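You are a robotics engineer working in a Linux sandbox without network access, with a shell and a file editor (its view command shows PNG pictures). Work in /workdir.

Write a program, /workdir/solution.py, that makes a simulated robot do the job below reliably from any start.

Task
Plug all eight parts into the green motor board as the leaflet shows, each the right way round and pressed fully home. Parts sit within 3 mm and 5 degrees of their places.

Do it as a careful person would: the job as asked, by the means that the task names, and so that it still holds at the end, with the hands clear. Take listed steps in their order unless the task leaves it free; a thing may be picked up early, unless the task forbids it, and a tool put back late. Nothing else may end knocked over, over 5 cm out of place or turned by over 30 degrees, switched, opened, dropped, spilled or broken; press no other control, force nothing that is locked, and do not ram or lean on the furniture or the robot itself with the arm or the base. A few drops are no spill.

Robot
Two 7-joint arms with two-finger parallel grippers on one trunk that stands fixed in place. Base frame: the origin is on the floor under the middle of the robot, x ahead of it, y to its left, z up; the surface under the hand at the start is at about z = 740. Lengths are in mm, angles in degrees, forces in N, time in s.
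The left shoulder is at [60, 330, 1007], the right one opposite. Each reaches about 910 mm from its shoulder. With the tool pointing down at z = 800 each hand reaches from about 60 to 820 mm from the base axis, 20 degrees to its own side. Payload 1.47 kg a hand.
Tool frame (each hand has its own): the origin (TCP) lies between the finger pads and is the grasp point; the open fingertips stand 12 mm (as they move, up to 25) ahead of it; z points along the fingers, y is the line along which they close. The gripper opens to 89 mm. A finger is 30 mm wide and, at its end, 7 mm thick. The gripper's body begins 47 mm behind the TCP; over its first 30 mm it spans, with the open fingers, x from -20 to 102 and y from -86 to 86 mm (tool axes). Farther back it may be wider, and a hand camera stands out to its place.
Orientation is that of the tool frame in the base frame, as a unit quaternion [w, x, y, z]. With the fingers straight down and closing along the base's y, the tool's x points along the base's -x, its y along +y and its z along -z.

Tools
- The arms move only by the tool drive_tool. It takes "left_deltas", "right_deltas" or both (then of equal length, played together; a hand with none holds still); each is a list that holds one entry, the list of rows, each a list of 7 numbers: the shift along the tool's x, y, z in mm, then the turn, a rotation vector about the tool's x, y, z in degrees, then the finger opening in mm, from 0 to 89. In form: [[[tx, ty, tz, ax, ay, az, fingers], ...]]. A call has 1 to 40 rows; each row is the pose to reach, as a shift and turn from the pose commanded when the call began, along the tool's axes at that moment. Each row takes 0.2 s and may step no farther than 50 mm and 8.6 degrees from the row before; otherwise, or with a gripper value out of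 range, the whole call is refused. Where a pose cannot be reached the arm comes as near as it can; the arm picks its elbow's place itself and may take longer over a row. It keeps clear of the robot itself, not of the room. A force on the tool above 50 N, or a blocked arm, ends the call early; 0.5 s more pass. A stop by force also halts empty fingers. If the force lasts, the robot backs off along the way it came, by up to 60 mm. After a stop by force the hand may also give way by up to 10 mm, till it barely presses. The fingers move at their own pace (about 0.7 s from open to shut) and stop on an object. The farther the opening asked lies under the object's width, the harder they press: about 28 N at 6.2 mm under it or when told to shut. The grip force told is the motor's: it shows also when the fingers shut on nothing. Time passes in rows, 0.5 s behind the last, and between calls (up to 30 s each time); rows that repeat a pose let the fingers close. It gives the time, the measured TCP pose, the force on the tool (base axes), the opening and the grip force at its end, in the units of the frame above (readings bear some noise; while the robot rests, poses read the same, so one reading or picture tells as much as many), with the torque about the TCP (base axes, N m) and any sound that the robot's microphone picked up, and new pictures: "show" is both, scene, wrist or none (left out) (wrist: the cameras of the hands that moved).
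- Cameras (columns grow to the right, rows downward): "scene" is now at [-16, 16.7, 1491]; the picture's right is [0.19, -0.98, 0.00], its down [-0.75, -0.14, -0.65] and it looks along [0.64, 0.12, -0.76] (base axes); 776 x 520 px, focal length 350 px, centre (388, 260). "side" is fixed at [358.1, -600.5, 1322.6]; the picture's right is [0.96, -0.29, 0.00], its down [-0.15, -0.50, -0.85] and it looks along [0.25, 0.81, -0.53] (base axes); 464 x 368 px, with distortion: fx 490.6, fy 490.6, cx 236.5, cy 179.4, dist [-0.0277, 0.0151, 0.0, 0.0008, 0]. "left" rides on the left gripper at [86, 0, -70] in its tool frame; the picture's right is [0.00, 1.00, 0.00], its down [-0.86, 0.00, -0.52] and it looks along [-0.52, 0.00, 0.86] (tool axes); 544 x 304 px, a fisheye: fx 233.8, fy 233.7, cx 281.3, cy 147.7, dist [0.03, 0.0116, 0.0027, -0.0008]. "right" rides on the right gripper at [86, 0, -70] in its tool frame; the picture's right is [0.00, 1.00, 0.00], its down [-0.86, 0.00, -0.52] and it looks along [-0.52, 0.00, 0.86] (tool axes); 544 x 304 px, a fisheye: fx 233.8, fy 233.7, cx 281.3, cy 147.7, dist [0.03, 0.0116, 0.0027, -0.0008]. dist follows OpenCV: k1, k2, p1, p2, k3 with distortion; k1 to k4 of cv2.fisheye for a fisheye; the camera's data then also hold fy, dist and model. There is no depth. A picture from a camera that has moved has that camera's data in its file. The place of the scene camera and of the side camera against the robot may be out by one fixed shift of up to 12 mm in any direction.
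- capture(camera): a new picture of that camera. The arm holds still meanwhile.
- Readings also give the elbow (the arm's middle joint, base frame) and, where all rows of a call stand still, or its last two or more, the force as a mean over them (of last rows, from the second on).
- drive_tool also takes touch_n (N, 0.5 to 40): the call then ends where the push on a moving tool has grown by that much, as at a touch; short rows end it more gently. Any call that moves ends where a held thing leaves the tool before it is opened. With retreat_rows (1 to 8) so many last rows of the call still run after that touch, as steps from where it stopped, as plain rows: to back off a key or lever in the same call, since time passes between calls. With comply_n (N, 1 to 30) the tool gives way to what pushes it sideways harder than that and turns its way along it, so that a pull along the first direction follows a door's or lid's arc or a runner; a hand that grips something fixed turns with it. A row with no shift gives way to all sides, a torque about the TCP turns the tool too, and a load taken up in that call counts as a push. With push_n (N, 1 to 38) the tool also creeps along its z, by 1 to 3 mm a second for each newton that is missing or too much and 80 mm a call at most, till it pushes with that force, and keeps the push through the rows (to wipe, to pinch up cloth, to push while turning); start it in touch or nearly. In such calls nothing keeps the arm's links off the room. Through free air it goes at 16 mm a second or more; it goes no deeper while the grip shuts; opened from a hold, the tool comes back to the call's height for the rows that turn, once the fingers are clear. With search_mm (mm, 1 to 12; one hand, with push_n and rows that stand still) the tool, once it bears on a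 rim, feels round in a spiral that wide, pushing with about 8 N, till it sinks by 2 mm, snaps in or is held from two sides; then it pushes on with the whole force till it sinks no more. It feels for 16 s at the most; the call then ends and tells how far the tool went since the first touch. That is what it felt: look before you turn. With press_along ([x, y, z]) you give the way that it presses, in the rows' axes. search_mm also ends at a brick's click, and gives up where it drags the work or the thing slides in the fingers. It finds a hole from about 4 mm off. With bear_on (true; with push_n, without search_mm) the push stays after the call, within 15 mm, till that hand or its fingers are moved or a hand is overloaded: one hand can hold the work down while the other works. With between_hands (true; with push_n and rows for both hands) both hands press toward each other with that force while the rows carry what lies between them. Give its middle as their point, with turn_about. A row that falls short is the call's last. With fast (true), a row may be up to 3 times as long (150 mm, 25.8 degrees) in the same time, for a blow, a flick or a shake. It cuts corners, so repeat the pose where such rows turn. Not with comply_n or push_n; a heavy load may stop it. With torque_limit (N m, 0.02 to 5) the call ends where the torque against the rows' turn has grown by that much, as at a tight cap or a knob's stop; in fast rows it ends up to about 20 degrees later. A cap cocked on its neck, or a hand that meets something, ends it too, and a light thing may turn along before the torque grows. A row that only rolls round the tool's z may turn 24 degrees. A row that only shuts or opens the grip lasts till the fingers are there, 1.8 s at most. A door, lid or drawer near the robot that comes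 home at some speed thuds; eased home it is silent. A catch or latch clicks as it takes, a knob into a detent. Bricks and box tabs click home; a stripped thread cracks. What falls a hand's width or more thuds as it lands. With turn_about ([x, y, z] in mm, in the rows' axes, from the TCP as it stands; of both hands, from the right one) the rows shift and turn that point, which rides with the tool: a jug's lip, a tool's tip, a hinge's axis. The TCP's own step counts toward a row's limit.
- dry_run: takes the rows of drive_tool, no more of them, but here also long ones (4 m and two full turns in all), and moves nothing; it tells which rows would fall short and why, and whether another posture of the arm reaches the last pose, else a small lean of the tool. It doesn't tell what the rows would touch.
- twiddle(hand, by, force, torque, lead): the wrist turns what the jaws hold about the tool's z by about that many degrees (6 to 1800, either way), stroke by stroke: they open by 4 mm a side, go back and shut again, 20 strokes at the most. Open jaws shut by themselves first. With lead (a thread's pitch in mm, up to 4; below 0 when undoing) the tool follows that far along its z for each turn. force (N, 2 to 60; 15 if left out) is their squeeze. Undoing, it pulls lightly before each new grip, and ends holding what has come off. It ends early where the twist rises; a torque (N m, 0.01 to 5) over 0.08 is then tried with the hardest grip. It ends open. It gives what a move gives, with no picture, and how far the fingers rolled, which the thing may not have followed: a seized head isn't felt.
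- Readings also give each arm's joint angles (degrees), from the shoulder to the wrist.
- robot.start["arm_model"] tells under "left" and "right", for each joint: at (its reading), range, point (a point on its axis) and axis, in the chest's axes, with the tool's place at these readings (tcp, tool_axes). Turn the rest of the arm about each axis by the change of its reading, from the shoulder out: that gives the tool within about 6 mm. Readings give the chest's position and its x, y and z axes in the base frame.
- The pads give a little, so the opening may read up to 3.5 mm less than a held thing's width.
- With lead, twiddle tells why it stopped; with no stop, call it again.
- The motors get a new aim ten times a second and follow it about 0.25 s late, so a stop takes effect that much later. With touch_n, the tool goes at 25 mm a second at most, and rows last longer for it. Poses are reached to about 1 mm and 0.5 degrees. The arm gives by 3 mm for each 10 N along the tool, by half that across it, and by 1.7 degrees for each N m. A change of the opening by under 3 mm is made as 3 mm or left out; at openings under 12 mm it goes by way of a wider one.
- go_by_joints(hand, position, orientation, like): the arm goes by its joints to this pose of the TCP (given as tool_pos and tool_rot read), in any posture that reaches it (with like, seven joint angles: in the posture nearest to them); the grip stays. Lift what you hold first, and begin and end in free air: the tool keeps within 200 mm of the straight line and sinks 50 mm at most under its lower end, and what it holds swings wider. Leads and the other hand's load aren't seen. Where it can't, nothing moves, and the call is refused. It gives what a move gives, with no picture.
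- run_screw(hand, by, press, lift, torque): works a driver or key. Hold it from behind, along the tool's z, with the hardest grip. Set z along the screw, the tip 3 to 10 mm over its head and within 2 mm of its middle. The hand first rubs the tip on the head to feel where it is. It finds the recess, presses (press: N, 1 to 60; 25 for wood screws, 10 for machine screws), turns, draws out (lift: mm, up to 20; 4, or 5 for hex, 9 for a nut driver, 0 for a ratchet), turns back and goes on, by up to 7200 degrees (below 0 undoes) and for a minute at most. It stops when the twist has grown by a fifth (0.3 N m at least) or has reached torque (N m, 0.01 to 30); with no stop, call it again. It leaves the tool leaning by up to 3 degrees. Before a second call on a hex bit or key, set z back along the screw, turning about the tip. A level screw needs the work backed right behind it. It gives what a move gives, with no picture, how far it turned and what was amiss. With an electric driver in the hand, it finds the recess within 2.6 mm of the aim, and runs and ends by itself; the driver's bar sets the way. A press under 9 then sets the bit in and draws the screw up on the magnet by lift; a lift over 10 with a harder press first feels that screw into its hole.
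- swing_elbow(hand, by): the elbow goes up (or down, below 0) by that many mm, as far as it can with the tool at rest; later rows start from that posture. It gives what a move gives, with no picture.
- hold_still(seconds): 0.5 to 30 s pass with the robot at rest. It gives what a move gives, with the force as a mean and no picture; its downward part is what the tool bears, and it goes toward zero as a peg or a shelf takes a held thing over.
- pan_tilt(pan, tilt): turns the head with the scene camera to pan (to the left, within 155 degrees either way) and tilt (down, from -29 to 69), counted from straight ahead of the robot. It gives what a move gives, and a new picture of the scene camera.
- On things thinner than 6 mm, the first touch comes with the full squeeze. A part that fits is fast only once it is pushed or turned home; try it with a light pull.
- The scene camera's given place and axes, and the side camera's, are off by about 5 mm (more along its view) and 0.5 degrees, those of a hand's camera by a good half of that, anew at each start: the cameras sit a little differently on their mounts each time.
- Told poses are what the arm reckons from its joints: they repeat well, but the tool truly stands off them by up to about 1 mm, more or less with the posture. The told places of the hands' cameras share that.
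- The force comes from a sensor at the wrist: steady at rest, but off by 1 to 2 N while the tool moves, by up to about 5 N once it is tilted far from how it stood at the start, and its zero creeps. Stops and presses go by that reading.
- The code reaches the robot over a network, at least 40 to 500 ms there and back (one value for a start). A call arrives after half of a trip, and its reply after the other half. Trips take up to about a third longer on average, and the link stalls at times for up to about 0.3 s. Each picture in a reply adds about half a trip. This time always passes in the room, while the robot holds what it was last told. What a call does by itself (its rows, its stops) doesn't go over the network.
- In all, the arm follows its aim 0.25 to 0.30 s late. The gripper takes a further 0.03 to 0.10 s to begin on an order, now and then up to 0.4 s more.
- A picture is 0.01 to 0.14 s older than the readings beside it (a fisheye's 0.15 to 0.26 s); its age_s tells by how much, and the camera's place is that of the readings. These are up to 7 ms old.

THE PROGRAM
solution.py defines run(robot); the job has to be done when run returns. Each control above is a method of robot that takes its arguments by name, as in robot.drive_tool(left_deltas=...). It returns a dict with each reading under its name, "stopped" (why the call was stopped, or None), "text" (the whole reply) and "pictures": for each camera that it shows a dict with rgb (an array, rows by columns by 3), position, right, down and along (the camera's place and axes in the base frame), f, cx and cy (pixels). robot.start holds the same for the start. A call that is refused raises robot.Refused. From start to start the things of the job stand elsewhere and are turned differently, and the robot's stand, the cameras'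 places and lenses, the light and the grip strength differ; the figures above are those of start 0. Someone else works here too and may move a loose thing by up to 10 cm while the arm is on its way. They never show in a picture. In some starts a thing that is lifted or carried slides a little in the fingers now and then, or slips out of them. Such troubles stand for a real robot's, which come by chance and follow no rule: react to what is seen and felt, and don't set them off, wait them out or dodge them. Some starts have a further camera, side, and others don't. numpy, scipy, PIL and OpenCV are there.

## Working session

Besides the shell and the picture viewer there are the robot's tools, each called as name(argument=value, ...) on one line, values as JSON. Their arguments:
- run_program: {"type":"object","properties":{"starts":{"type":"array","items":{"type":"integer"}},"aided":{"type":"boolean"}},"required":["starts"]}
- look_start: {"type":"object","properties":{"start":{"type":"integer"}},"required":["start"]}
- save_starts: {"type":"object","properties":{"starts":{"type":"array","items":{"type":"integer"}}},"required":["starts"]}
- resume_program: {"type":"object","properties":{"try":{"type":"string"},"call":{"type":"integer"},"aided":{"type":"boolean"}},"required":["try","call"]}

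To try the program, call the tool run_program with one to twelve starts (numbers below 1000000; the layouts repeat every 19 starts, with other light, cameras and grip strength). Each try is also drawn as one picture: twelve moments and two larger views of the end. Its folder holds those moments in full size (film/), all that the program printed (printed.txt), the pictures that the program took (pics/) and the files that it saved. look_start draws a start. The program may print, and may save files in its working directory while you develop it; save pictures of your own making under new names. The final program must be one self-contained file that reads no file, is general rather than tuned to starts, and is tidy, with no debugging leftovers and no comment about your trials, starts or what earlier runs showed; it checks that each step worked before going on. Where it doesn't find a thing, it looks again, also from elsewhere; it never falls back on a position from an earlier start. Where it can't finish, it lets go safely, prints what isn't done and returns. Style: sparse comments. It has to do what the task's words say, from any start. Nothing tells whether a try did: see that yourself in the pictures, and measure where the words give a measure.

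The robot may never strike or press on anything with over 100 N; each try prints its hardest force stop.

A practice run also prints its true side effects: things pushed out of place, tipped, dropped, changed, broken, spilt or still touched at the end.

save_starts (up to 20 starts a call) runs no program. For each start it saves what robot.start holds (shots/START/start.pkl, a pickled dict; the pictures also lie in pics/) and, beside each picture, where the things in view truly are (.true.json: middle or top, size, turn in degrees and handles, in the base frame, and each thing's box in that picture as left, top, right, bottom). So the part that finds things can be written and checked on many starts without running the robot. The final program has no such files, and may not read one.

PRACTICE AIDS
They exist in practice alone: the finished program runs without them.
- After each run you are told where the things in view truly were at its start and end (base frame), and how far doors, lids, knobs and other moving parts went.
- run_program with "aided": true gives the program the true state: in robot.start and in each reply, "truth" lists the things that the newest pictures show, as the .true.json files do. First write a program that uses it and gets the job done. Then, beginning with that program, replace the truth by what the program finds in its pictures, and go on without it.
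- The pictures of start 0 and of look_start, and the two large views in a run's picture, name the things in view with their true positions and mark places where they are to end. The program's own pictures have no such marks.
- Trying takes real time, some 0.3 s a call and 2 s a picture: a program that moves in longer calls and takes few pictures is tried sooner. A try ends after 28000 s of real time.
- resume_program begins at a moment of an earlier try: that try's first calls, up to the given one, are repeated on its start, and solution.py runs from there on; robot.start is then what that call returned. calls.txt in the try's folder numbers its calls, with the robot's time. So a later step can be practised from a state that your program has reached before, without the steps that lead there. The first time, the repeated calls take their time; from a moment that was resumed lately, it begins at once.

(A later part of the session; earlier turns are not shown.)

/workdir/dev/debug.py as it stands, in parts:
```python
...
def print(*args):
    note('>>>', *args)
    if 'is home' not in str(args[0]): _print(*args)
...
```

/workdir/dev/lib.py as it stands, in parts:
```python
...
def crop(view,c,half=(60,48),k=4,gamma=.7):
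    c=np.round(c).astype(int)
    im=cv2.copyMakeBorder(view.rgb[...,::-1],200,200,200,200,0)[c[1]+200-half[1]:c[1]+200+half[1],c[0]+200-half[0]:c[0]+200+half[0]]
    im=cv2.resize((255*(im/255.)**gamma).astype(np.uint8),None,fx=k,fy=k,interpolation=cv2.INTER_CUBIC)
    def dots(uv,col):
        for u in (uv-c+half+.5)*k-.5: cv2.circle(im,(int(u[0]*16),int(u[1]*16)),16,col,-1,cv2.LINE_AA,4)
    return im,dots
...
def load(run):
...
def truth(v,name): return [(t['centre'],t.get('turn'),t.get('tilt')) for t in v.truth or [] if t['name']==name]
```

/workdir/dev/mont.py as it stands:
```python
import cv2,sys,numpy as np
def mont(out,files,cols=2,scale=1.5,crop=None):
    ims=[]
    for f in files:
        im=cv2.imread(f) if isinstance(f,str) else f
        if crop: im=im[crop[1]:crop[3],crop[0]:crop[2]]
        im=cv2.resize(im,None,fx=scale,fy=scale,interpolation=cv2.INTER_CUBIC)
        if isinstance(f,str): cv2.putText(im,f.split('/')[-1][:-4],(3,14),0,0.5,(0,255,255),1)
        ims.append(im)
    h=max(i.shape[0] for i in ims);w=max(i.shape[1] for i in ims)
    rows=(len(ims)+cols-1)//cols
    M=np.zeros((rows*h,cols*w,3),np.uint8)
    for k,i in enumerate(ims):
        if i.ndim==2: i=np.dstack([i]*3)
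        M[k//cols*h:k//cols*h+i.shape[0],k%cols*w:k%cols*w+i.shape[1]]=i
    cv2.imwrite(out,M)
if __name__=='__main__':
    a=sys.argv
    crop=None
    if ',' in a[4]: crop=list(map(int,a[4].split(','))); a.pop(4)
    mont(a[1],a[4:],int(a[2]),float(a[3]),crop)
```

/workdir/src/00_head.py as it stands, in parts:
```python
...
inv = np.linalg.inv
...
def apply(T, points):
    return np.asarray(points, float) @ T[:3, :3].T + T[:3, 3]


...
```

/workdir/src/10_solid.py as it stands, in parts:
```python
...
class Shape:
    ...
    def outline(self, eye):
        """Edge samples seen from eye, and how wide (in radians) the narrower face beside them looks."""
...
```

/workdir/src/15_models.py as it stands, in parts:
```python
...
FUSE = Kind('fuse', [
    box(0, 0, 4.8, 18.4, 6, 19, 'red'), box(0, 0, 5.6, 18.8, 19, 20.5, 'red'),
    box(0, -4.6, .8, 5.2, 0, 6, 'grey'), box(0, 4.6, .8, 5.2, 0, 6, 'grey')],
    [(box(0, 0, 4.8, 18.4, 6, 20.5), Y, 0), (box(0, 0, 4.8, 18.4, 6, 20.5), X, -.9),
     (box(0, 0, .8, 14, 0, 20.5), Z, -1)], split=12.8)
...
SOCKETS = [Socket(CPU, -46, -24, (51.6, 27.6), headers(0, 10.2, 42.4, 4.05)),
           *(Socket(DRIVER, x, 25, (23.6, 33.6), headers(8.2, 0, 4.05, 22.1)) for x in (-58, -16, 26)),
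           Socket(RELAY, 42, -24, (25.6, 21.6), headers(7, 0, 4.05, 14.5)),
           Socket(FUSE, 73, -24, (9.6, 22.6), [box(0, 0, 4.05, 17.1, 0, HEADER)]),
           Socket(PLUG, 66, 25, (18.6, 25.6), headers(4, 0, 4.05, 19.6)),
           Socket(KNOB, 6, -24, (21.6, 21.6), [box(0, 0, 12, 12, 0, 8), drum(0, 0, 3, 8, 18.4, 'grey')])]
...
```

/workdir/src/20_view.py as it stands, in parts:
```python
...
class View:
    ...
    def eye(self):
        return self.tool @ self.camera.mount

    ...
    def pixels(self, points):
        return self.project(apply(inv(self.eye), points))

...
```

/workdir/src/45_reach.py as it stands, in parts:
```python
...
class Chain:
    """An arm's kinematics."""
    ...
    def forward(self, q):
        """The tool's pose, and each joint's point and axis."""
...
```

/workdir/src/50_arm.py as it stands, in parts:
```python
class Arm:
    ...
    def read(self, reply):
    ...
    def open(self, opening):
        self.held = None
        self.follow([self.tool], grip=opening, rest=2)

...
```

View /workdir/v/a.png

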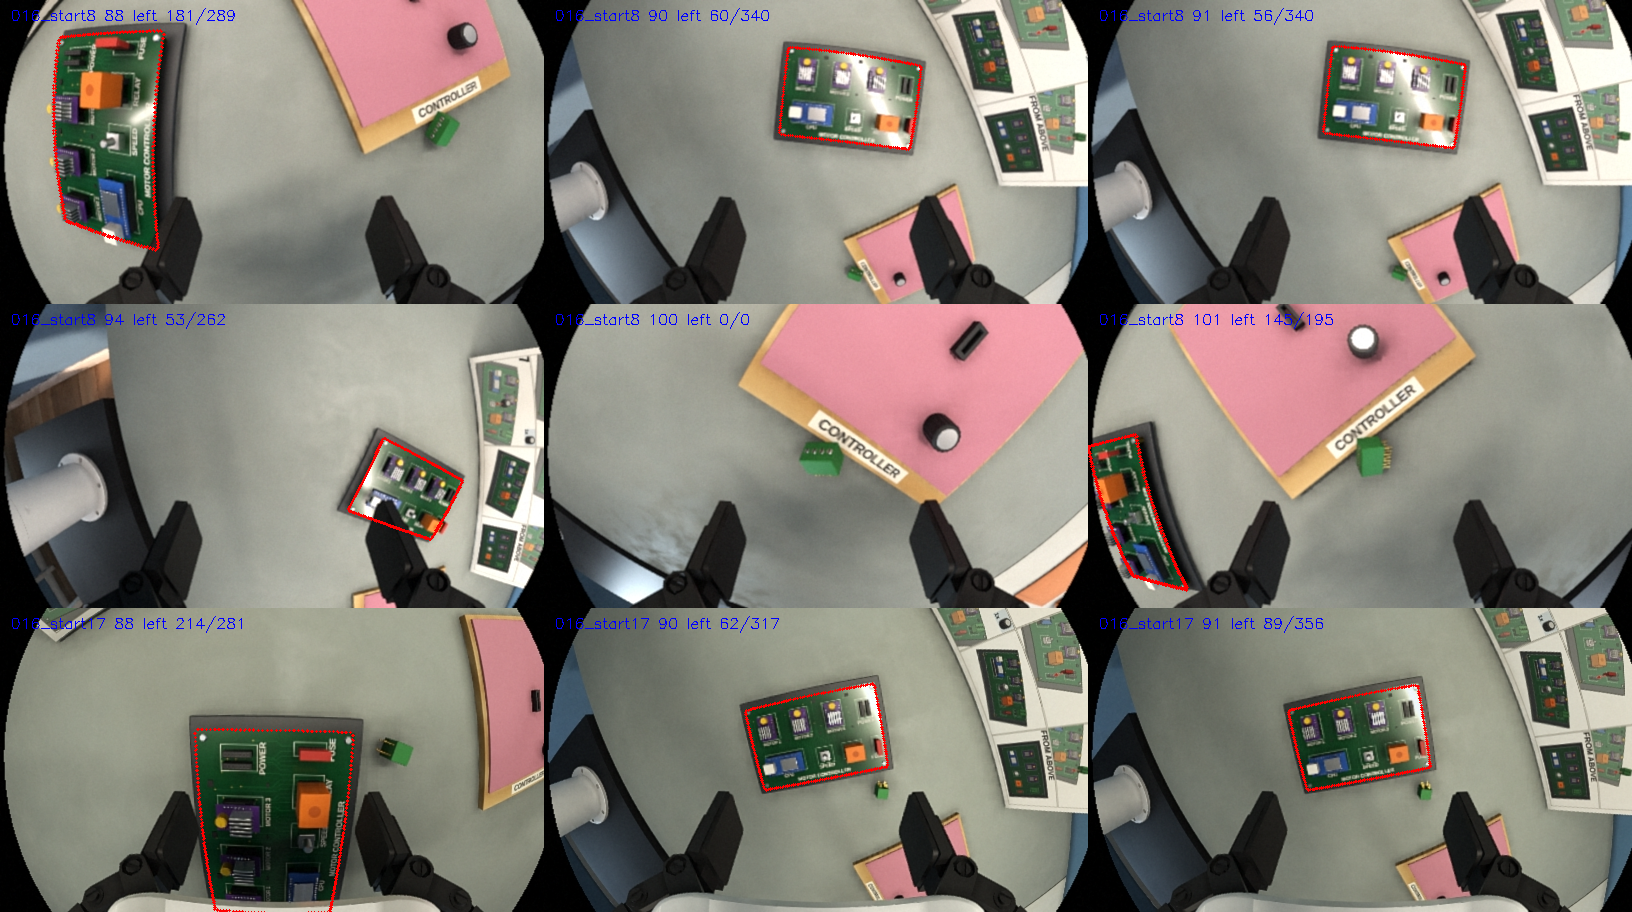

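```bash
cd /workdir && awk '$1>=523 && $1<=590' runs/016_start14/notes.txt | grep -v -E 'jump|push' | cut -c1-150; export OMP_NUM_THREADS=1 OPENBLAS_NUM_THREADS=1
cat > /tmp/t.py <<'EOF'
exec(open('/workdir/dev/lib.py').read())
l=load('016_start14'); ims=[]
for n in (144,146,147,149,151,170):
    v=l[n]; T=v.tool@v.e['held'][1]
    im,dots=crop(v,v.pixels(apply(T,(0,0,8))),(52,42),5,.6)
    i,w=FUSE.shape.outline(apply(inv(T),v.eye[:3,3])); dots(v.pixels(apply(T,FUSE.shape.at[i])),(255,255,0))
    ims.append(im); print(n,truth(v,'fuse'), apply(v.e['board']@SOCKETS[5].pose,(0,0,10.25)))
cv2.imwrite('v/a.png',np.vstack([np.hstack(ims[:3]),np.hstack(ims[3:])]))
EOF
python3 /tmp/t.py
```

```text
523 138 pick [ 0.2 -0.   0.4  0.1  0.4  0.6] 0.83 0.53
527 138 grasp 18.40 18.90 None [ 0.4 -0.1 -2.4  0.1 -0.1  0. ]
528 139     true-in-hand [-0.3  0.   0.3] tilt 86 89
528 139 hold [0.2 0.2] 0.73 74 free [ 0.2  0.3 -0.2 -0.  -0.9  0. ] 0.72 18.90
534 140     true-in-hand [ 0.  -0.  -0.2] tilt 43 45
534 140 hold [-0.4  0. ] 0.75 76 free [-0.1 -0.   1.3  0.   3.4  0.1] 0.76 18.90
540 143 pass [ 0.9 -2.9 -1.2  0.4  3.6  0.8] 0.83 235
543 143 grasp 18.40 18.90 None [ 0.3 -0.2  0.   0.2  0.4  0.1]
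549 144     true-in-hand [2.1 2.9 1.9] tilt 43 42
549 144 hold [ 0.  -0.1] 0.60 59 free [ 0.  -0.1  2.1  0.  -1.2 -0. ] 0.79 18.90
551 145     true-in-hand [-0.6 -1.7  3.4] tilt 1 1
551 145 hold [-0.2 -0.1] 0.75 74 free [-0.2 -0.1  1.4  0.1  1.   0. ] 0.77 18.90
553 146     true-in-hand [-1.  -1.5  3.1] tilt 1 1
553 146 hold [-0.1 -0.2] 0.72 71 free [-0.  -0.1  3.9  0.   1.4  0. ] 0.76 18.90
557 147     true-in-hand [-0.9 -1.5  3.1] tilt 4 1
557 147 hold [-0.2 -0.1] 0.76 75 free [-0.2 -0.2  3.9  0.  -0.9  0. ] 0.91 18.90
557 147 touch 0.21 1.27
559 148     true-in-hand [-0.9 -1.5  3. ] tilt 4 1
559 148 hold [-0.3 -0.1] 0.73 72 free [-0.2 -0.1  2.8  0.  -1.3  0. ] 0.90 18.90
563 149     true-in-hand [ 0.6 -1.2  2.7] tilt 1 1
563 149 hold [0.6 0.1] 0.68 67 free [ 0.6 -0.   1.6 -0.   2.6 -0. ] 0.76 18.90
563 149 touch 2.21 1.39
565 150     true-in-hand [ 0.8 -1.3  2. ] tilt 1 1
565 150 hold [0.6 0.1] 0.64 63 free [ 0.6  0.   3.3  0.   3.5 -0. ] 0.71 18.90
569 151     true-in-hand [-0.  -1.6  2.5] tilt 5 1
569 151 hold [0.  0.1] 0.76 75 free [ 0.1  0.   1.4  0.  -1.   0. ] 0.76 18.90
569 151 touch -1.21 0.32
574 151 >>> seat fuse False 32 28.40
577 151 unload 9.70 [1.3 1.3 2.9]
584 151 press 0.26 -14.65 [ -8.6 -10.2  34.4]
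144 [([429.0, 6.0, 885.0], None, 43)] [547.94 108.58 770.35]
146 [([548.0, 109.0, 787.0], None, 1)] [550.09 109.36 773.79]
147 [([549.0, 109.0, 776.0], None, 4)] [549.81 109.05 773.03]
149 [([548.0, 108.0, 777.0], None, 1)] [549.52 108.79 772.77]
151 [([548.0, 109.0, 776.0], None, 5)] [549.85 108.94 773.36]
170 [([548.0, 108.0, 776.0], None, 1)] [547.68 108.39 769.2 ]
```

View /workdir/v/a.png

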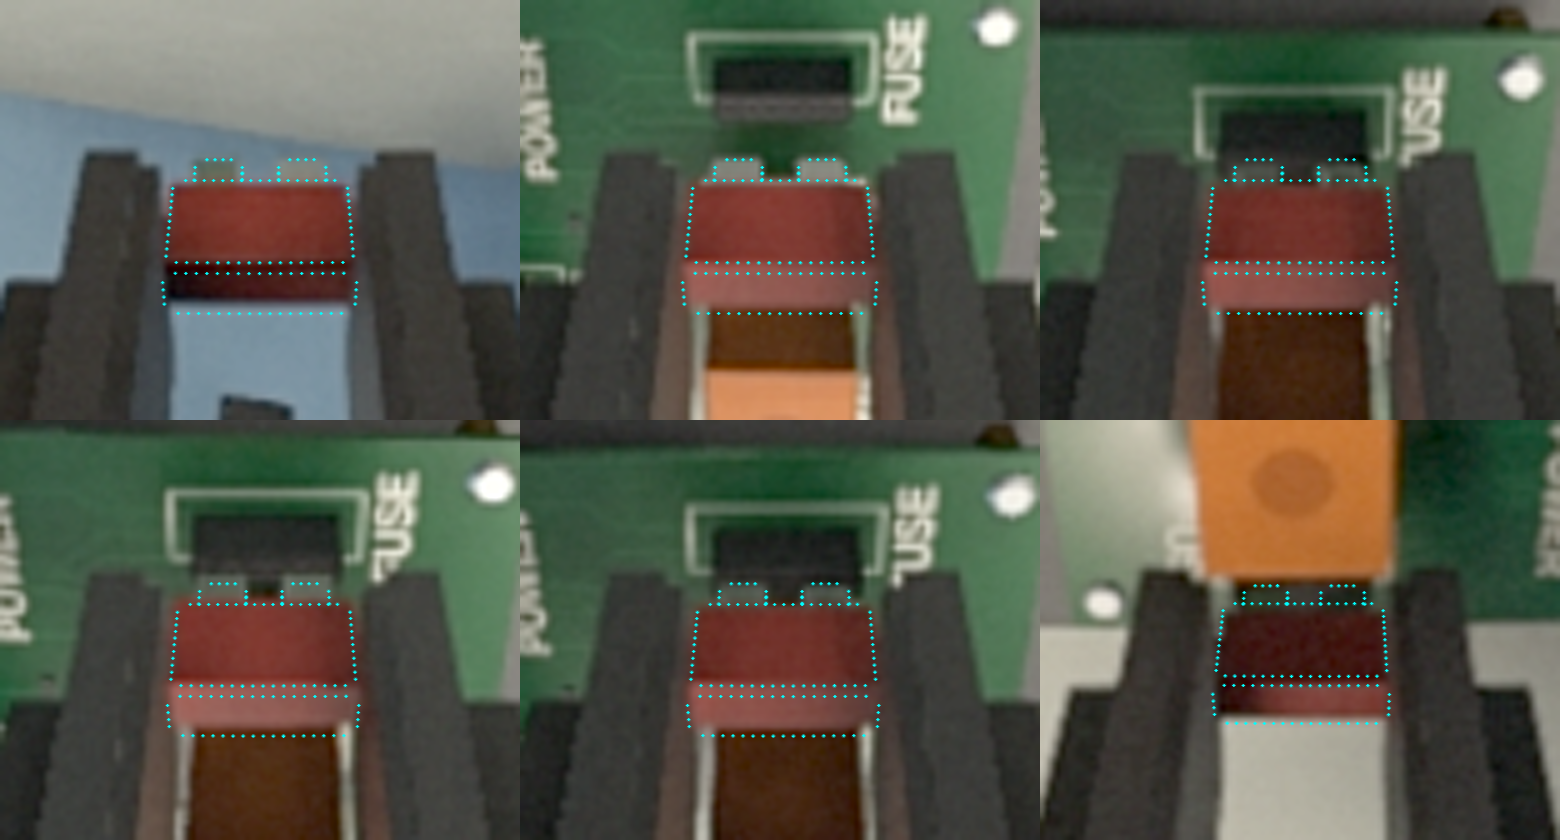

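```bash
cd /workdir && awk '$1>=145 && $1<=150' runs/016_start14/moves.txt | cut -c1-220; grep -c . runs/016_start*/moves.txt; grep -h -E "jump" runs/016_start*/notes.txt | grep -v '470' | cut -c1-120; awk '$1>=551 && $1<=560' runs/016_start14/moves.txt | cut -c1-200
```

```text
145 l {'grip': 0, 'rest': 3} want [-0.  0.  0.  0.  0.  0.] off [ 0.3 -0.1  0.  -0.1  0.3 -0. ] F [0.7 0.1 0.1] q [ 17  57  15  59  -8  69 143] open 11.8 | 
146 l {'rest': 1, 'show': 'wrist'} want [0. 0. 0. 0. 0. 0.] off [ 0.   0.   0.   0.  -0.  -0.1] F [0.6 0.2 0. ] q [ 17  57  15  59  -8  69 143] open 11.8 | 
147 l {'pace': 12} want [ -0.   -4.2 -37.3   0.   -0.   -0. ] off [ 0.3  0.2  1.9 -0.1 -0.1  0.2] F [-1.4  0.9 -8.1] q [ 17  54  15  58  -7  73 143] open 12.6 | 
148 l {'pace': 35} want [-0.5 -4.6 -0.6 -6.5 -0.  -0.6] off [-0.5  0.4 -1.9  0.3  0.   0.1] F [ 0.8 -0.1 -7.1] q [ 17  49  15  68 -12  65 148] open 11.8 | 
149 l {'rest': 1, 'show': 'wrist'} want [ 0.  0.  0. -0. -0.  0.] off [-0.1 -0.4  0.   0.   0.   0.1] F [ 0.8  0.  -7.1] q [ 17  49  15  67 -12  65 148] open 11.8 | 
150 l {'pace': 35} want [ 109.5 -215.6    2.3   -0.1    0.2   55.1] off [-0.7  0.5  1.1  0.3 -0.1 -0.5] F [ 0.3 -0.1  0.1] q [ 10  12  30 128  -9  42 106] open 11.8 | 
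runs/016_start14/moves.txt:720
runs/016_start17/moves.txt:428
runs/016_start8/moves.txt:510
  0   0 jump left [390. 200. 895.] [  28.   -2.    3.  115.    0.   67. -149.]
  7   2 jump right [ 390. -200.  895.] [ 101.  -36.  -86.  105.  -36.   79. -157.]
  0   0 jump left [390. 200. 895.] [  38.  -19.  -14.  117.   -5.   82. -155.]
  7   2 jump right [ 390. -200.  895.] [  82.  -29.  -48.  118.  -21.   83. -139.]
  0   0 jump left [390. 200. 895.] [  38.  -19.  -16.  125.   -5.   74. -155.]
  7   2 jump right [ 390. -200.  895.] [  82.  -26.  -50.  122.  -20.   76. -140.]
 19   5 jump right [560.6 -70.7 954.2] [  1.  23.  40.  97. -37.  70. 106.]
 77  21 jump left [645.4  25.1 900. ] [ 13.  45.  25.  66. -18.  73.  85.]
369 110 jump right [560.6 -70.7 954.2] [  7.  21.  33.  98. -34.  69. 104.]
551 r {'rest': 1, 'show': 'wrist'} want [ 0.  0.  0.  0. -0.  0.] off [-0.5 -0.3  0.3  0.  -0.   0.2] F [ 1.  -0.2 -0.5] q [ 24  48  28  74 -23  64 -20] open 18.9 | 
552 r {'pace': 10} want [ 1.2  0.9 17.6  0.3  0.4 -0.2] off [ 0.1  0.  -0.1  0.3 -0.  -0.3] F [ 0.7  0.  -0.9] q [ 23  49  28  74 -23  62 -21] open 18.9 | 
553 r {'rest': 1, 'show': 'wrist'} want [ 0.  0.  0. -0. -0. -0.] off [ 0.2 -0.3 -0.2 -0.2  0.  -0.1] F [ 0.7  0.1 -0.7] q [ 23  49  28  74 -23  62 -21] open 18.9 | 
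554 r {'pace': 4} want [-0.3  0.3  7.2 -0.2 -0.4  0.3] off [-0.5  0.5  0.4  0.1 -0.1  0.3] F [ 0.7 -0.1 -0.4] q [ 24  50  27  74 -24  62 -20] open 18.9 | 
555 r {} want [ 0.5 -0.6 -0.4 -0.1  0.1 -0.3] off [ 0.4 -0.7 -0.7  0.1 -0.1  0.3] F [ 1.  -0.1 -0.8] q [ 24  50  27  74 -24  62 -20] open 18.9 | 
556 r {'pace': 0.8, 'touch_n': 3.0} want [-0.3  0.8  9.2 -0.1  0.1 -0.3] off [ 0.5  0.2 -4.7 -0.5  0.1 -0.3] F [ 1.1  0.4 -0.5] q [ 24  50  27  74 -24  61 -20] open 18.9 | 
557 r {'rest': 1, 'show': 'wrist'} want [ 0.  0.  0.  0.  0. -0.] off [ 0.  0.  0.  0.  0. -0.] F [ 1.1  0.1 -0.8] q [ 24  50  27  74 -24  61 -20] open 18.9 | 
558 r {'pace': 4} want [-0.  0. -5.  0.  0. -0.] off [ 0.1 -0.1 -0.1  0.   0.  -0. ] F [ 0.9 -0.1 -1. ] q [ 24  50  27  74 -24  62 -20] open 18.9 | 
559 r {'rest': 1, 'show': 'wrist'} want [ 0.  0.  0.  0.  0. -0.] off [-0.1  0.1  0.2  0.   0.  -0. ] F [ 1.  -0.1 -1.1] q [ 24  50  27  74 -24  62 -20] open 18.9 | 
560 r {'pace': 4} want [-0.8 -0.5  1.5  0.4  0.   0.3] off [ 0.5 -0.3 -0.1  0.2 -0.3  0.2] F [ 0.6 -0.1 -0.6] q [ 24  50  27  74 -24  62 -20] open 18.9 | 
```

```bash
cd /workdir && awk '($1>=17 && $1<=22) || ($1>=75 && $1<=80) || ($1>=367 && $1<=372)' runs/016_start14/moves.txt | cut -c1-200; python3 - <<'EOF'
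import pickle,numpy as np
s=pickle.load(open('/workdir/shots/0/start.pkl','rb'))
print(s['arm_model']['left']['range'])
import re,glob
mx=[]
for f in glob.glob('/workdir/runs/016*/moves.txt'):
    Q=np.array([[int(x) for x in re.search(r'q \[(.*?)\]',l).group(1).split()] for l in open(f)])
    print(Q.min(0),Q.max(0))
EOF
```

```text
 17 l {'pace': 35} want [ 160.9 -276.7   73.   -11.   -18.    62.8] off [-0.3 -0.9 -0.1 -0.1  0.1  0.2] F [ 0.4  0.5 -0.2] q [-25 -24   0 145   0  59 -25] open 88.8 | 
 18 r {'pace': 35} want [ 189.6 -400.2  -15.3   -9.    18.5   51.7] off [-1.1 -0.  -1.   0.2 -0.1 -0.2] F [0.5 0.5 0.2] q [ -2  23  43  97 -38  71 106] open 88.8 | 
 19 r {'rest': 1, 'show': 'wrist'} want [ 0.  0.  0.  0. -0. -0.] off [ 0.3  0.1 -0.2  0.  -0.  -0. ] F [ 0.1 -0.1  0.1] q [ -2  23  43  97 -38  71 106] open 88.8 | 
 20 r {'pace': 35} want [183.7 395.   81.4   8.9 -18.6 -51.8] off [-0.5  0.6 -1.  -0.1 -0.2 -0.2] F [ 0.2  0.2 -0.1] q [-24 -24   0 144   0  59 -24] open 88.8 | 
 21 l {'pace': 35} want [ 72.6 410.  -13.1   8.   18.9 -44.4] off [ 0.4  1.4  2.   0.4 -0.   0. ] F [1.  0.1 0.3] q [-49 -11  89 121 -11  58  91] open 88.8 | 
 22 l {'rest': 1, 'show': 'wrist'} want [ 0.  0.  0. -0.  0. -0.] off [-0.1 -0.1  0.1 -0.   0.  -0. ] F [1.2 0.1 0.8] q [-49 -11  89 122 -11  58  91] open 88.8 | 
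 75 r {'pace': 10, 'rest': 2} want [-0.4 -0.3  8.3 -0.   0.1  0. ] off [ 0.   0.4 -0.7  0.  -0.1 -0.2] F [ 0.4  0.3 -0.1] q [ 10  62  44  60 -43  66 -50] open 0.0 | 
 76 r {'pace': 1.5, 'touch_n': 3.0} want [-0.7 -2.1 18.6 -0.   0.1  0.2] off [ 0.3  1.4 -7.6  0.  -0.1 -0.2] F [0.5 0.2 0.3] q [ 10  63  43  60 -43  64 -50] open 0.0 | 
 77 r {'rest': 6, 'push_n': 38, 'comply_n': 2.0} want [-0.  0.  0.  0.  0. -0.] off [ 0.9  1.2  4.5 -1.2 -0.4  0.4] F [-2.5 -1.  32.2] q [ 10  63  42  61 -44  63 -48] open 0.0 | 
 78 r {'rest': 4, 'push_n': 12, 'comply_n': 2.0} want [ 0.  0.  0. -0. -0.  0.] off [ 0.4  0.3 -0.1  0.6 -0.9 -0.2] F [ 0.3  0.8 15. ] q [ 12  64  42  60 -43  64 -49] open 0.0 | 
 79 r {'rest': 4, 'push_n': 5, 'comply_n': 2.0} want [-0.  0.  0.  0. -0.  0.] off [-0.1 -0.1 -0.3  0.2  0.   0. ] F [2.7 2.4 5.4] q [ 12  64  42  59 -43  65 -49] open 0.0 | 
 80 r {'rest': 4, 'push_n': 1.5, 'comply_n': 2.0} want [-0.  0.  0.  0. -0.  0.] off [-0.2 -0.4 -0.3  0.4 -0.4 -0.2] F [2.4 1.8 2.6] q [ 12  64  42  58 -43  66 -49] open 0.0 | 
367 r {'rest': 2, 'push_n': 20, 'comply_n': 2.0} want [ 0. -0.  0.  0.  0.  0.] off [ 0.2 -0.3  0.4 -0.3 -0.3  0.1] F [-0.9 -2.  17.2] q [-14  39  58 114 -44  51 -96] open 12.9 | 
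368 r {'rest': 2, 'push_n': 24, 'comply_n': 2.0} want [0. 0. 0. 0. 0. 0.] off [ 0.3 -0.1  1.4 -0.1  0.  -0.1] F [-1.4 -4.2 23.4] q [-14  39  58 114 -44  50 -96] open 12.9 | 
369 r {'rest': 2, 'push_n': 28, 'comply_n': 2.0} want [-0.  0.  0. -0. -0.  0.] off [ 0.1 -0.3  3.6 -0.3 -0.2  0. ] F [ 1.2  0.6 20.4] q [-14  39  58 115 -45  50 -96] open 13.3 | 
370 r {'rest': 2, 'push_n': 20, 'comply_n': 2.0} want [ 0.  0.  0. -0.  0.  0.] off [-0.  -0.1 -0.   0.  -0.   0.1] F [ 1.8  1.4 18.5] q [-14  39  58 115 -45  50 -96] open 13.3 | 
371 r {'rest': 4, 'push_n': 12, 'comply_n': 2.0} want [ 0.  0.  0.  0.  0. -0.] off [-0.1  0.   0.  -0.1  0.1 -0.1] F [ 1.6  1.7 13.3] q [-14  39  58 115 -45  50 -96] open 13.3 | 
372 r {'rest': 4, 'push_n': 5, 'comply_n': 2.0} want [ 0.  0.  0. -0.  0.  0.] off [0.  0.1 0.  0.1 0.1 0. ] F [1.9 1.1 4.9] q [-14  39  58 115 -44  50 -96] open 13.3 | 
[[-175.0, 175.0], [-116.0, 118.0], [-175.0, 175.0], [-3.0, 181.0], [-175.0, 175.0], [-95.0, 178.0], [-175.0, 175.0]]
[-142  -45  -36   51  -57    7 -138] [ 43  64 126 170 130  83 134]
[-144  -46  -56   39  -54    4 -147] [ 66  72 127 160 105  82 148]
[-144  -42  -36   30  -62    5 -148] [ 59  73 128 160 103  83 108]
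```

```bash
cd /workdir && awk '($1>=17 && $1<=22) || ($1>=75 && $1<=79) || ($1>=367 && $1<=372)' runs/016_start8/moves.txt | cut -c1-200; echo; for s in 8 14 17; do grep -B1 -E 'q \[ *-1[0-9][0-9]' runs/016_start$s/moves.txt | cut -c1-170 | head -8; done; grep -c jump runs/016*/notes.txt
```

```text
 17 l {'pace': 35} want [ 159.3 -275.9   72.   -10.9  -18.3   62.9] off [-0.8  0.3 -1.   0.   0.   0. ] F [-0.2 -0.3 -0.1] q [-25 -24   0 145   0  59 -24] open 88.9 | 
 18 r {'pace': 35} want [ 190.  -400.6  -11.4   -9.5   18.4   51.8] off [-3.  -0.7  2.1 -0.3 -0.1 -0.2] F [0.1 0.  0.1] q [  1  23  40  97 -37  70 106] open 88.9 | 
 19 r {} want [-0.  0.  0.  0.  0. -0.] off [ 0.7  0.4  0.1  0.1 -0.  -0.1] F [ 0.   0.1 -0.1] q [  1  23  40  97 -37  70 106] open 88.9 | 
 21 r {} want [-0.1  0.4  0.3  0.1  0.2  0.2] off [-0.3  0.1 -0.1  0.3 -0.   0.5] F [ 0.  -0.1  0. ] q [ 36  17  -1  99 -22  64  97] open 88.9 | 
 22 r {'rest': 1, 'show': 'wrist'} want [ 0.  0. -0.  0. -0. -0.] off [-0.1  0.   0.4  0.  -0.  -0. ] F [ 0.   0.1 -0.1] q [ 36  17  -1  99 -22  64  97] open 88.9 | 
 75 r {'pace': 35} want [185.6 394.6  81.5   9.2 -18.6 -52.2] off [ 0.2  0.6 -1.2  0.1 -0.1 -0.3] F [-0.3  0.1  0. ] q [-26 -24   2 144   1  59 -25] open 88.9 | 
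 76 l {'pace': 35} want [276.6 444.5 133.7   0.3  -0.  -48.4] off [ 2.3  0.3  3.4  0.6  0.1 -0.1] F [ 0.5 -0.3  0.2] q [ 12  51  24  72 -21  62  87] open 88.9 | 
 77 l {} want [  0.2  -0.9 -93.9  -0.    0.   -0. ] off [-1.2 -0.3  0.  -0.1 -0.   0.2] F [ 0.1 -0.1 -0.4] q [ 13  45  25  66 -18  73  85] open 88.9 | 
 79 l {} want [ 0.6 -0.6 89.5  0.1  0.   0.1] off [ 0.2 -0.2 -1.3  0.   0.  -0.1] F [ 0.1 -0.1 -0.7] q [28 47  0 74  0 59 76] open 88.9 | 
368 r {'pace': 35} want [ 193.6 -398.   -13.    -9.5   18.8   52.1] off [ 2.2 -1.9  2.5 -0.   0.1  0.3] F [0.3 0.3 0.3] q [  7  21  33  97 -34  69 104] open 88.9 | 
369 r {} want [ 0. -0.  0.  0. -0. -0.] off [-0.4  0.2 -0.   0.1 -0.1  0. ] F [0.1 0.1 0.5] q [  7  21  33  98 -34  69 104] open 88.9 | 
371 r {} want [-0.2  0.2  0.5  0.1 -0.1  0.2] off [ 0.2 -0.2  0.8 -0.1 -0.1  0.1] F [-0.2 -0.2  0.2] q [ 35  18   0  98 -22  65  97] open 88.9 | 
372 r {'rest': 1, 'show': 'wrist'} want [ 0. -0.  0. -0.  0.  0.] off [ 0.2  0.1 -0.3 -0.1 -0.1 -0. ] F [-0.1  0.1  0.1] q [ 35  18   0  98 -22  65  97] open 88.9 | 

 26 l {'rest': 1, 'show': 'wrist'} want [ 0. -0.  0.  0.  0. -0.] off [-0.1 -0.3  0.3 -0.   0.   0.1] F [-0.6 -1.  -0.6] q [-47 -11  87 122 -10  58  91] open 88.9 | 
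 27 l {'pace': 35} want [119.9 126.5  41.2   3.    0.3  -9. ] off [-0.6  0.1  0.3 -0.1  0.   0. ] F [-0.7 -1.1 -0.7] q [-109  -42  123   82   16   68   73] open 88.9 | 
 28 l {'rest': 1, 'show': 'wrist'} want [ 0.  0.  0.  0.  0. -0.] off [-0.3 -0.1 -0.5 -0.1 -0.1 -0. ] F [-0.6 -1.2 -0.6] q [-108  -42  123   82   16   68   73] open 88.9 
 29 l {'pace': 35} want [ 170.7 -442.6   75.9   -9.3  -18.5   53.7] off [ 1.1 -0.1 -2.1  0.2  0.1  0.2] F [ 0.  -0.3 -0.6] q [-128   59  120  140  -49   83   18] open 88.
--
352 l {'pace': 12} want [  0.  -0. -50.  -0.  -0.  -0.] off [ 0.5  0.1  0.  -0.  -0.  -0. ] F [ 0.2 -0.3  0. ] q [-13  38  61 102 -37  62 -52] open 88.9 | 
353 l {'pace': 35} want [-387.1  309.4  -70.7    0.4   -0.3 -113.3] off [ 0.8 -0.6 -1.7  0.2  0.3  0.2] F [ 0.4 -0.4  0.1] q [-142   43  126  142  -36   70    7] open 88.
--
 22 l {'rest': 1, 'show': 'wrist'} want [ 0.  0.  0. -0.  0. -0.] off [-0.1 -0.1  0.1 -0.   0.  -0. ] F [1.2 0.1 0.8] q [-49 -11  89 122 -11  58  91] open 88.8 | 
 23 l {'pace': 35} want [120.2 125.1  40.8   2.9   0.   -9.1] off [-0.6 -0.2  0.1  0.   0.2 -0.1] F [0.7 0.1 1.1] q [-109  -42  124   82   15   68   74] open 88.8 | 
 24 l {'rest': 1, 'show': 'wrist'} want [ 0.  0.  0.  0. -0. -0.] off [ 0.3  0.1 -0.2  0.   0.  -0.2] F [1.  0.5 1.2] q [-108  -42  123   82   15   68   74] open 88.8 | 
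 25 l {'pace': 35} want [ 171.9 -441.4   78.    -9.6  -18.7   54. ] off [ 1.3 -0.3  0.9 -0.1  0.1  0.3] F [ 0.2 -0.1 -0.1] q [-128   59  119  140  -49   82   17] open 88.
--
296 l {'rest': 1, 'show': 'wrist'} want [-0.  0.  0.  0.  0.  0.] off [ 0.1  0.1 -0.   0.   0.   0. ] F [0.  0.1 0. ] q [ -4  44  60 108 -46  56 -46] open 88.8 | 
297 l {'pace': 35} want [-420.2  345.1 -130.4   -0.3   -0.1 -123.5] off [ 0.2 -1.1  2.1 -0.3  0.1  0. ] F [ 0.1  0.  -0.1] q [-138   46  123  142  -39   72    9] open 88.
--
 22 l {'rest': 1, 'show': 'wrist'} want [ 0.  0.  0. -0.  0.  0.] off [-0.4 -0.1  0.3 -0.2  0.1  0.2] F [-1.8  0.4 -0.3] q [-47 -10  88 122 -12  58  92] open 88.7 | 
 23 l {'pace': 35} want [122.3 125.9  41.9   3.1  -0.2  -9.3] off [ 0.3 -0.2 -1.4  0.  -0.1 -0.1] F [-1.4  0.4 -0.2] q [-108  -42  123   82   16   68   73] open 88.7 | 
 24 l {'rest': 1, 'show': 'wrist'} want [-0.  0.  0. -0. -0.  0.] off [-0.1 -0.1  0.1 -0.  -0.   0. ] F [-1.3  0.4 -0.3] q [-108  -42  123   82   16   68   73] open 88.7 
 25 l {'pace': 35} want [ 170.6 -441.7   78.3   -9.4  -18.4   53.8] off [ 0.7 -0.2  1.4 -0.1  0.1  0. ] F [-0.2 -0.3 -0.2] q [-128   59  119  140  -49   82   18] open 88.
--
 83 r {'rest': 1, 'show': 'wrist'} want [-0.  0.  0.  0. -0.  0.] off [ 0.   0.  -0.1  0.  -0.   0. ] F [-0.5 -0.2  0.1] q [ -6  66  60  68 -54  74 -52] open 88.7 | 
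 84 r {'pace': 35} want [-364.5 -376.9 -134.    -0.1   -0.4  102.8] off [ 1.  -0.7 -1.9  0.   0.  -0.1] F [-0.2  0.1  0.2] q [-136   48  123  141  -40   74   11] open 88.
--
runs/016_start14/notes.txt:17
runs/016_start17/notes.txt:9
runs/016_start8/notes.txt:17
```

```bash
cd /workdir && export OMP_NUM_THREADS=1 OPENBLAS_NUM_THREADS=1
cat > /tmp/t.py <<'EOF'
exec(open('/workdir/dev/lib.py').read())
import re
s=pickle.load(open('/workdir/shots/0/start.pkl','rb'))
ch={x[0]:Chain(s,x) for x in ('left','right')}
rows=[]
for f in glob.glob('/workdir/runs/016*/moves.txt'):
    for l in open(f):
        q=np.array([int(x) for x in re.search(r'q \[(.*?)\]',l).group(1).split()]); side=l.split()[1]
        T,P,_=ch[side].forward(q); rows.append((P[3,2],side,q,P[3],P[5],T[:3,3]))
rows.sort(key=lambda r:r[0]); last=0
for r in rows:
    if r[0]>last+25: print(*r[1:]); last=r[0]
print()
for q in ([-109,-42,123,82,16,68,73],[-128,59,120,140,-49,83,18],[-49,-11,89,121,-11,58,91]):
    T,P,_=ch['l'].forward(np.array(q)); print(P[3],P[5],T[:3,3])
EOF
python3 /tmp/t.py
```

```text
r [ 39  73  40  30 -38  83 -67] [ 265.71 -119.88 1054.18] [ 490.81  148.78 1075.95] [531.62 215.4  829.88]
r [ 43  66  15  38 -14  77  80] [ 261.65 -123.3  1079.81] [ 490.31  143.21 1076.8 ] [536.81 203.89 830.21]
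l [ 37  61  16  50 -15  70  82] [ 275.56  149.69 1104.92] [ 514.82 -103.73 1061.81] [ 565.83 -163.33  815.75]
l [ 18  56  26  58 -23  70  41] [ 309.02  225.11 1131.73] [ 589.51   19.22 1084.21] [648.61 -31.11 837.89]
l [  4  52  45  76 -38  68 -37] [ 310.52  275.49 1158.13] [ 555.65   36.22 1080.77] [601.43 -18.61 832.57]
r [ -5  47  52  92 -41  62 -52] [ 299.24 -309.16 1183.15] [ 514.83  -54.99 1072.49] [554.33   8.44 825.37]
r [ 16  38  26 101 -31  27  20] [ 262.97 -247.72 1208.79] [ 465.74  -29.34 1023.  ] [563.88  87.99 815.04]
r [-15  31  27 110 -20  43  23] [ 250.92 -356.23 1234.01] [ 526.75 -266.25 1036.15] [ 598.92 -235.64  790.18]
l [  3  22  11 122 -12  17   9] [ 216.75  311.91 1259.36] [ 471.55  235.32 1030.15] [617.57 185.75 822.99]
l [-42  14  57 133 -18  41 -63] [ 162.66  363.41 1284.36] [ 420.33  253.11 1072.8 ] [486.11 217.72 825.56]

[ 172.37  138.99 1205.65] [ 503.2    24.39 1178.47] [623.25  67.82 953.97]
[ -50.67  545.2  1180.34] [ 296.62  494.17 1190.69] [370.32 473.07 944.07]
[  63.51  254.16 1294.79] [ 332.79   55.65 1188.01] [446.19  62.3  956.07]
```

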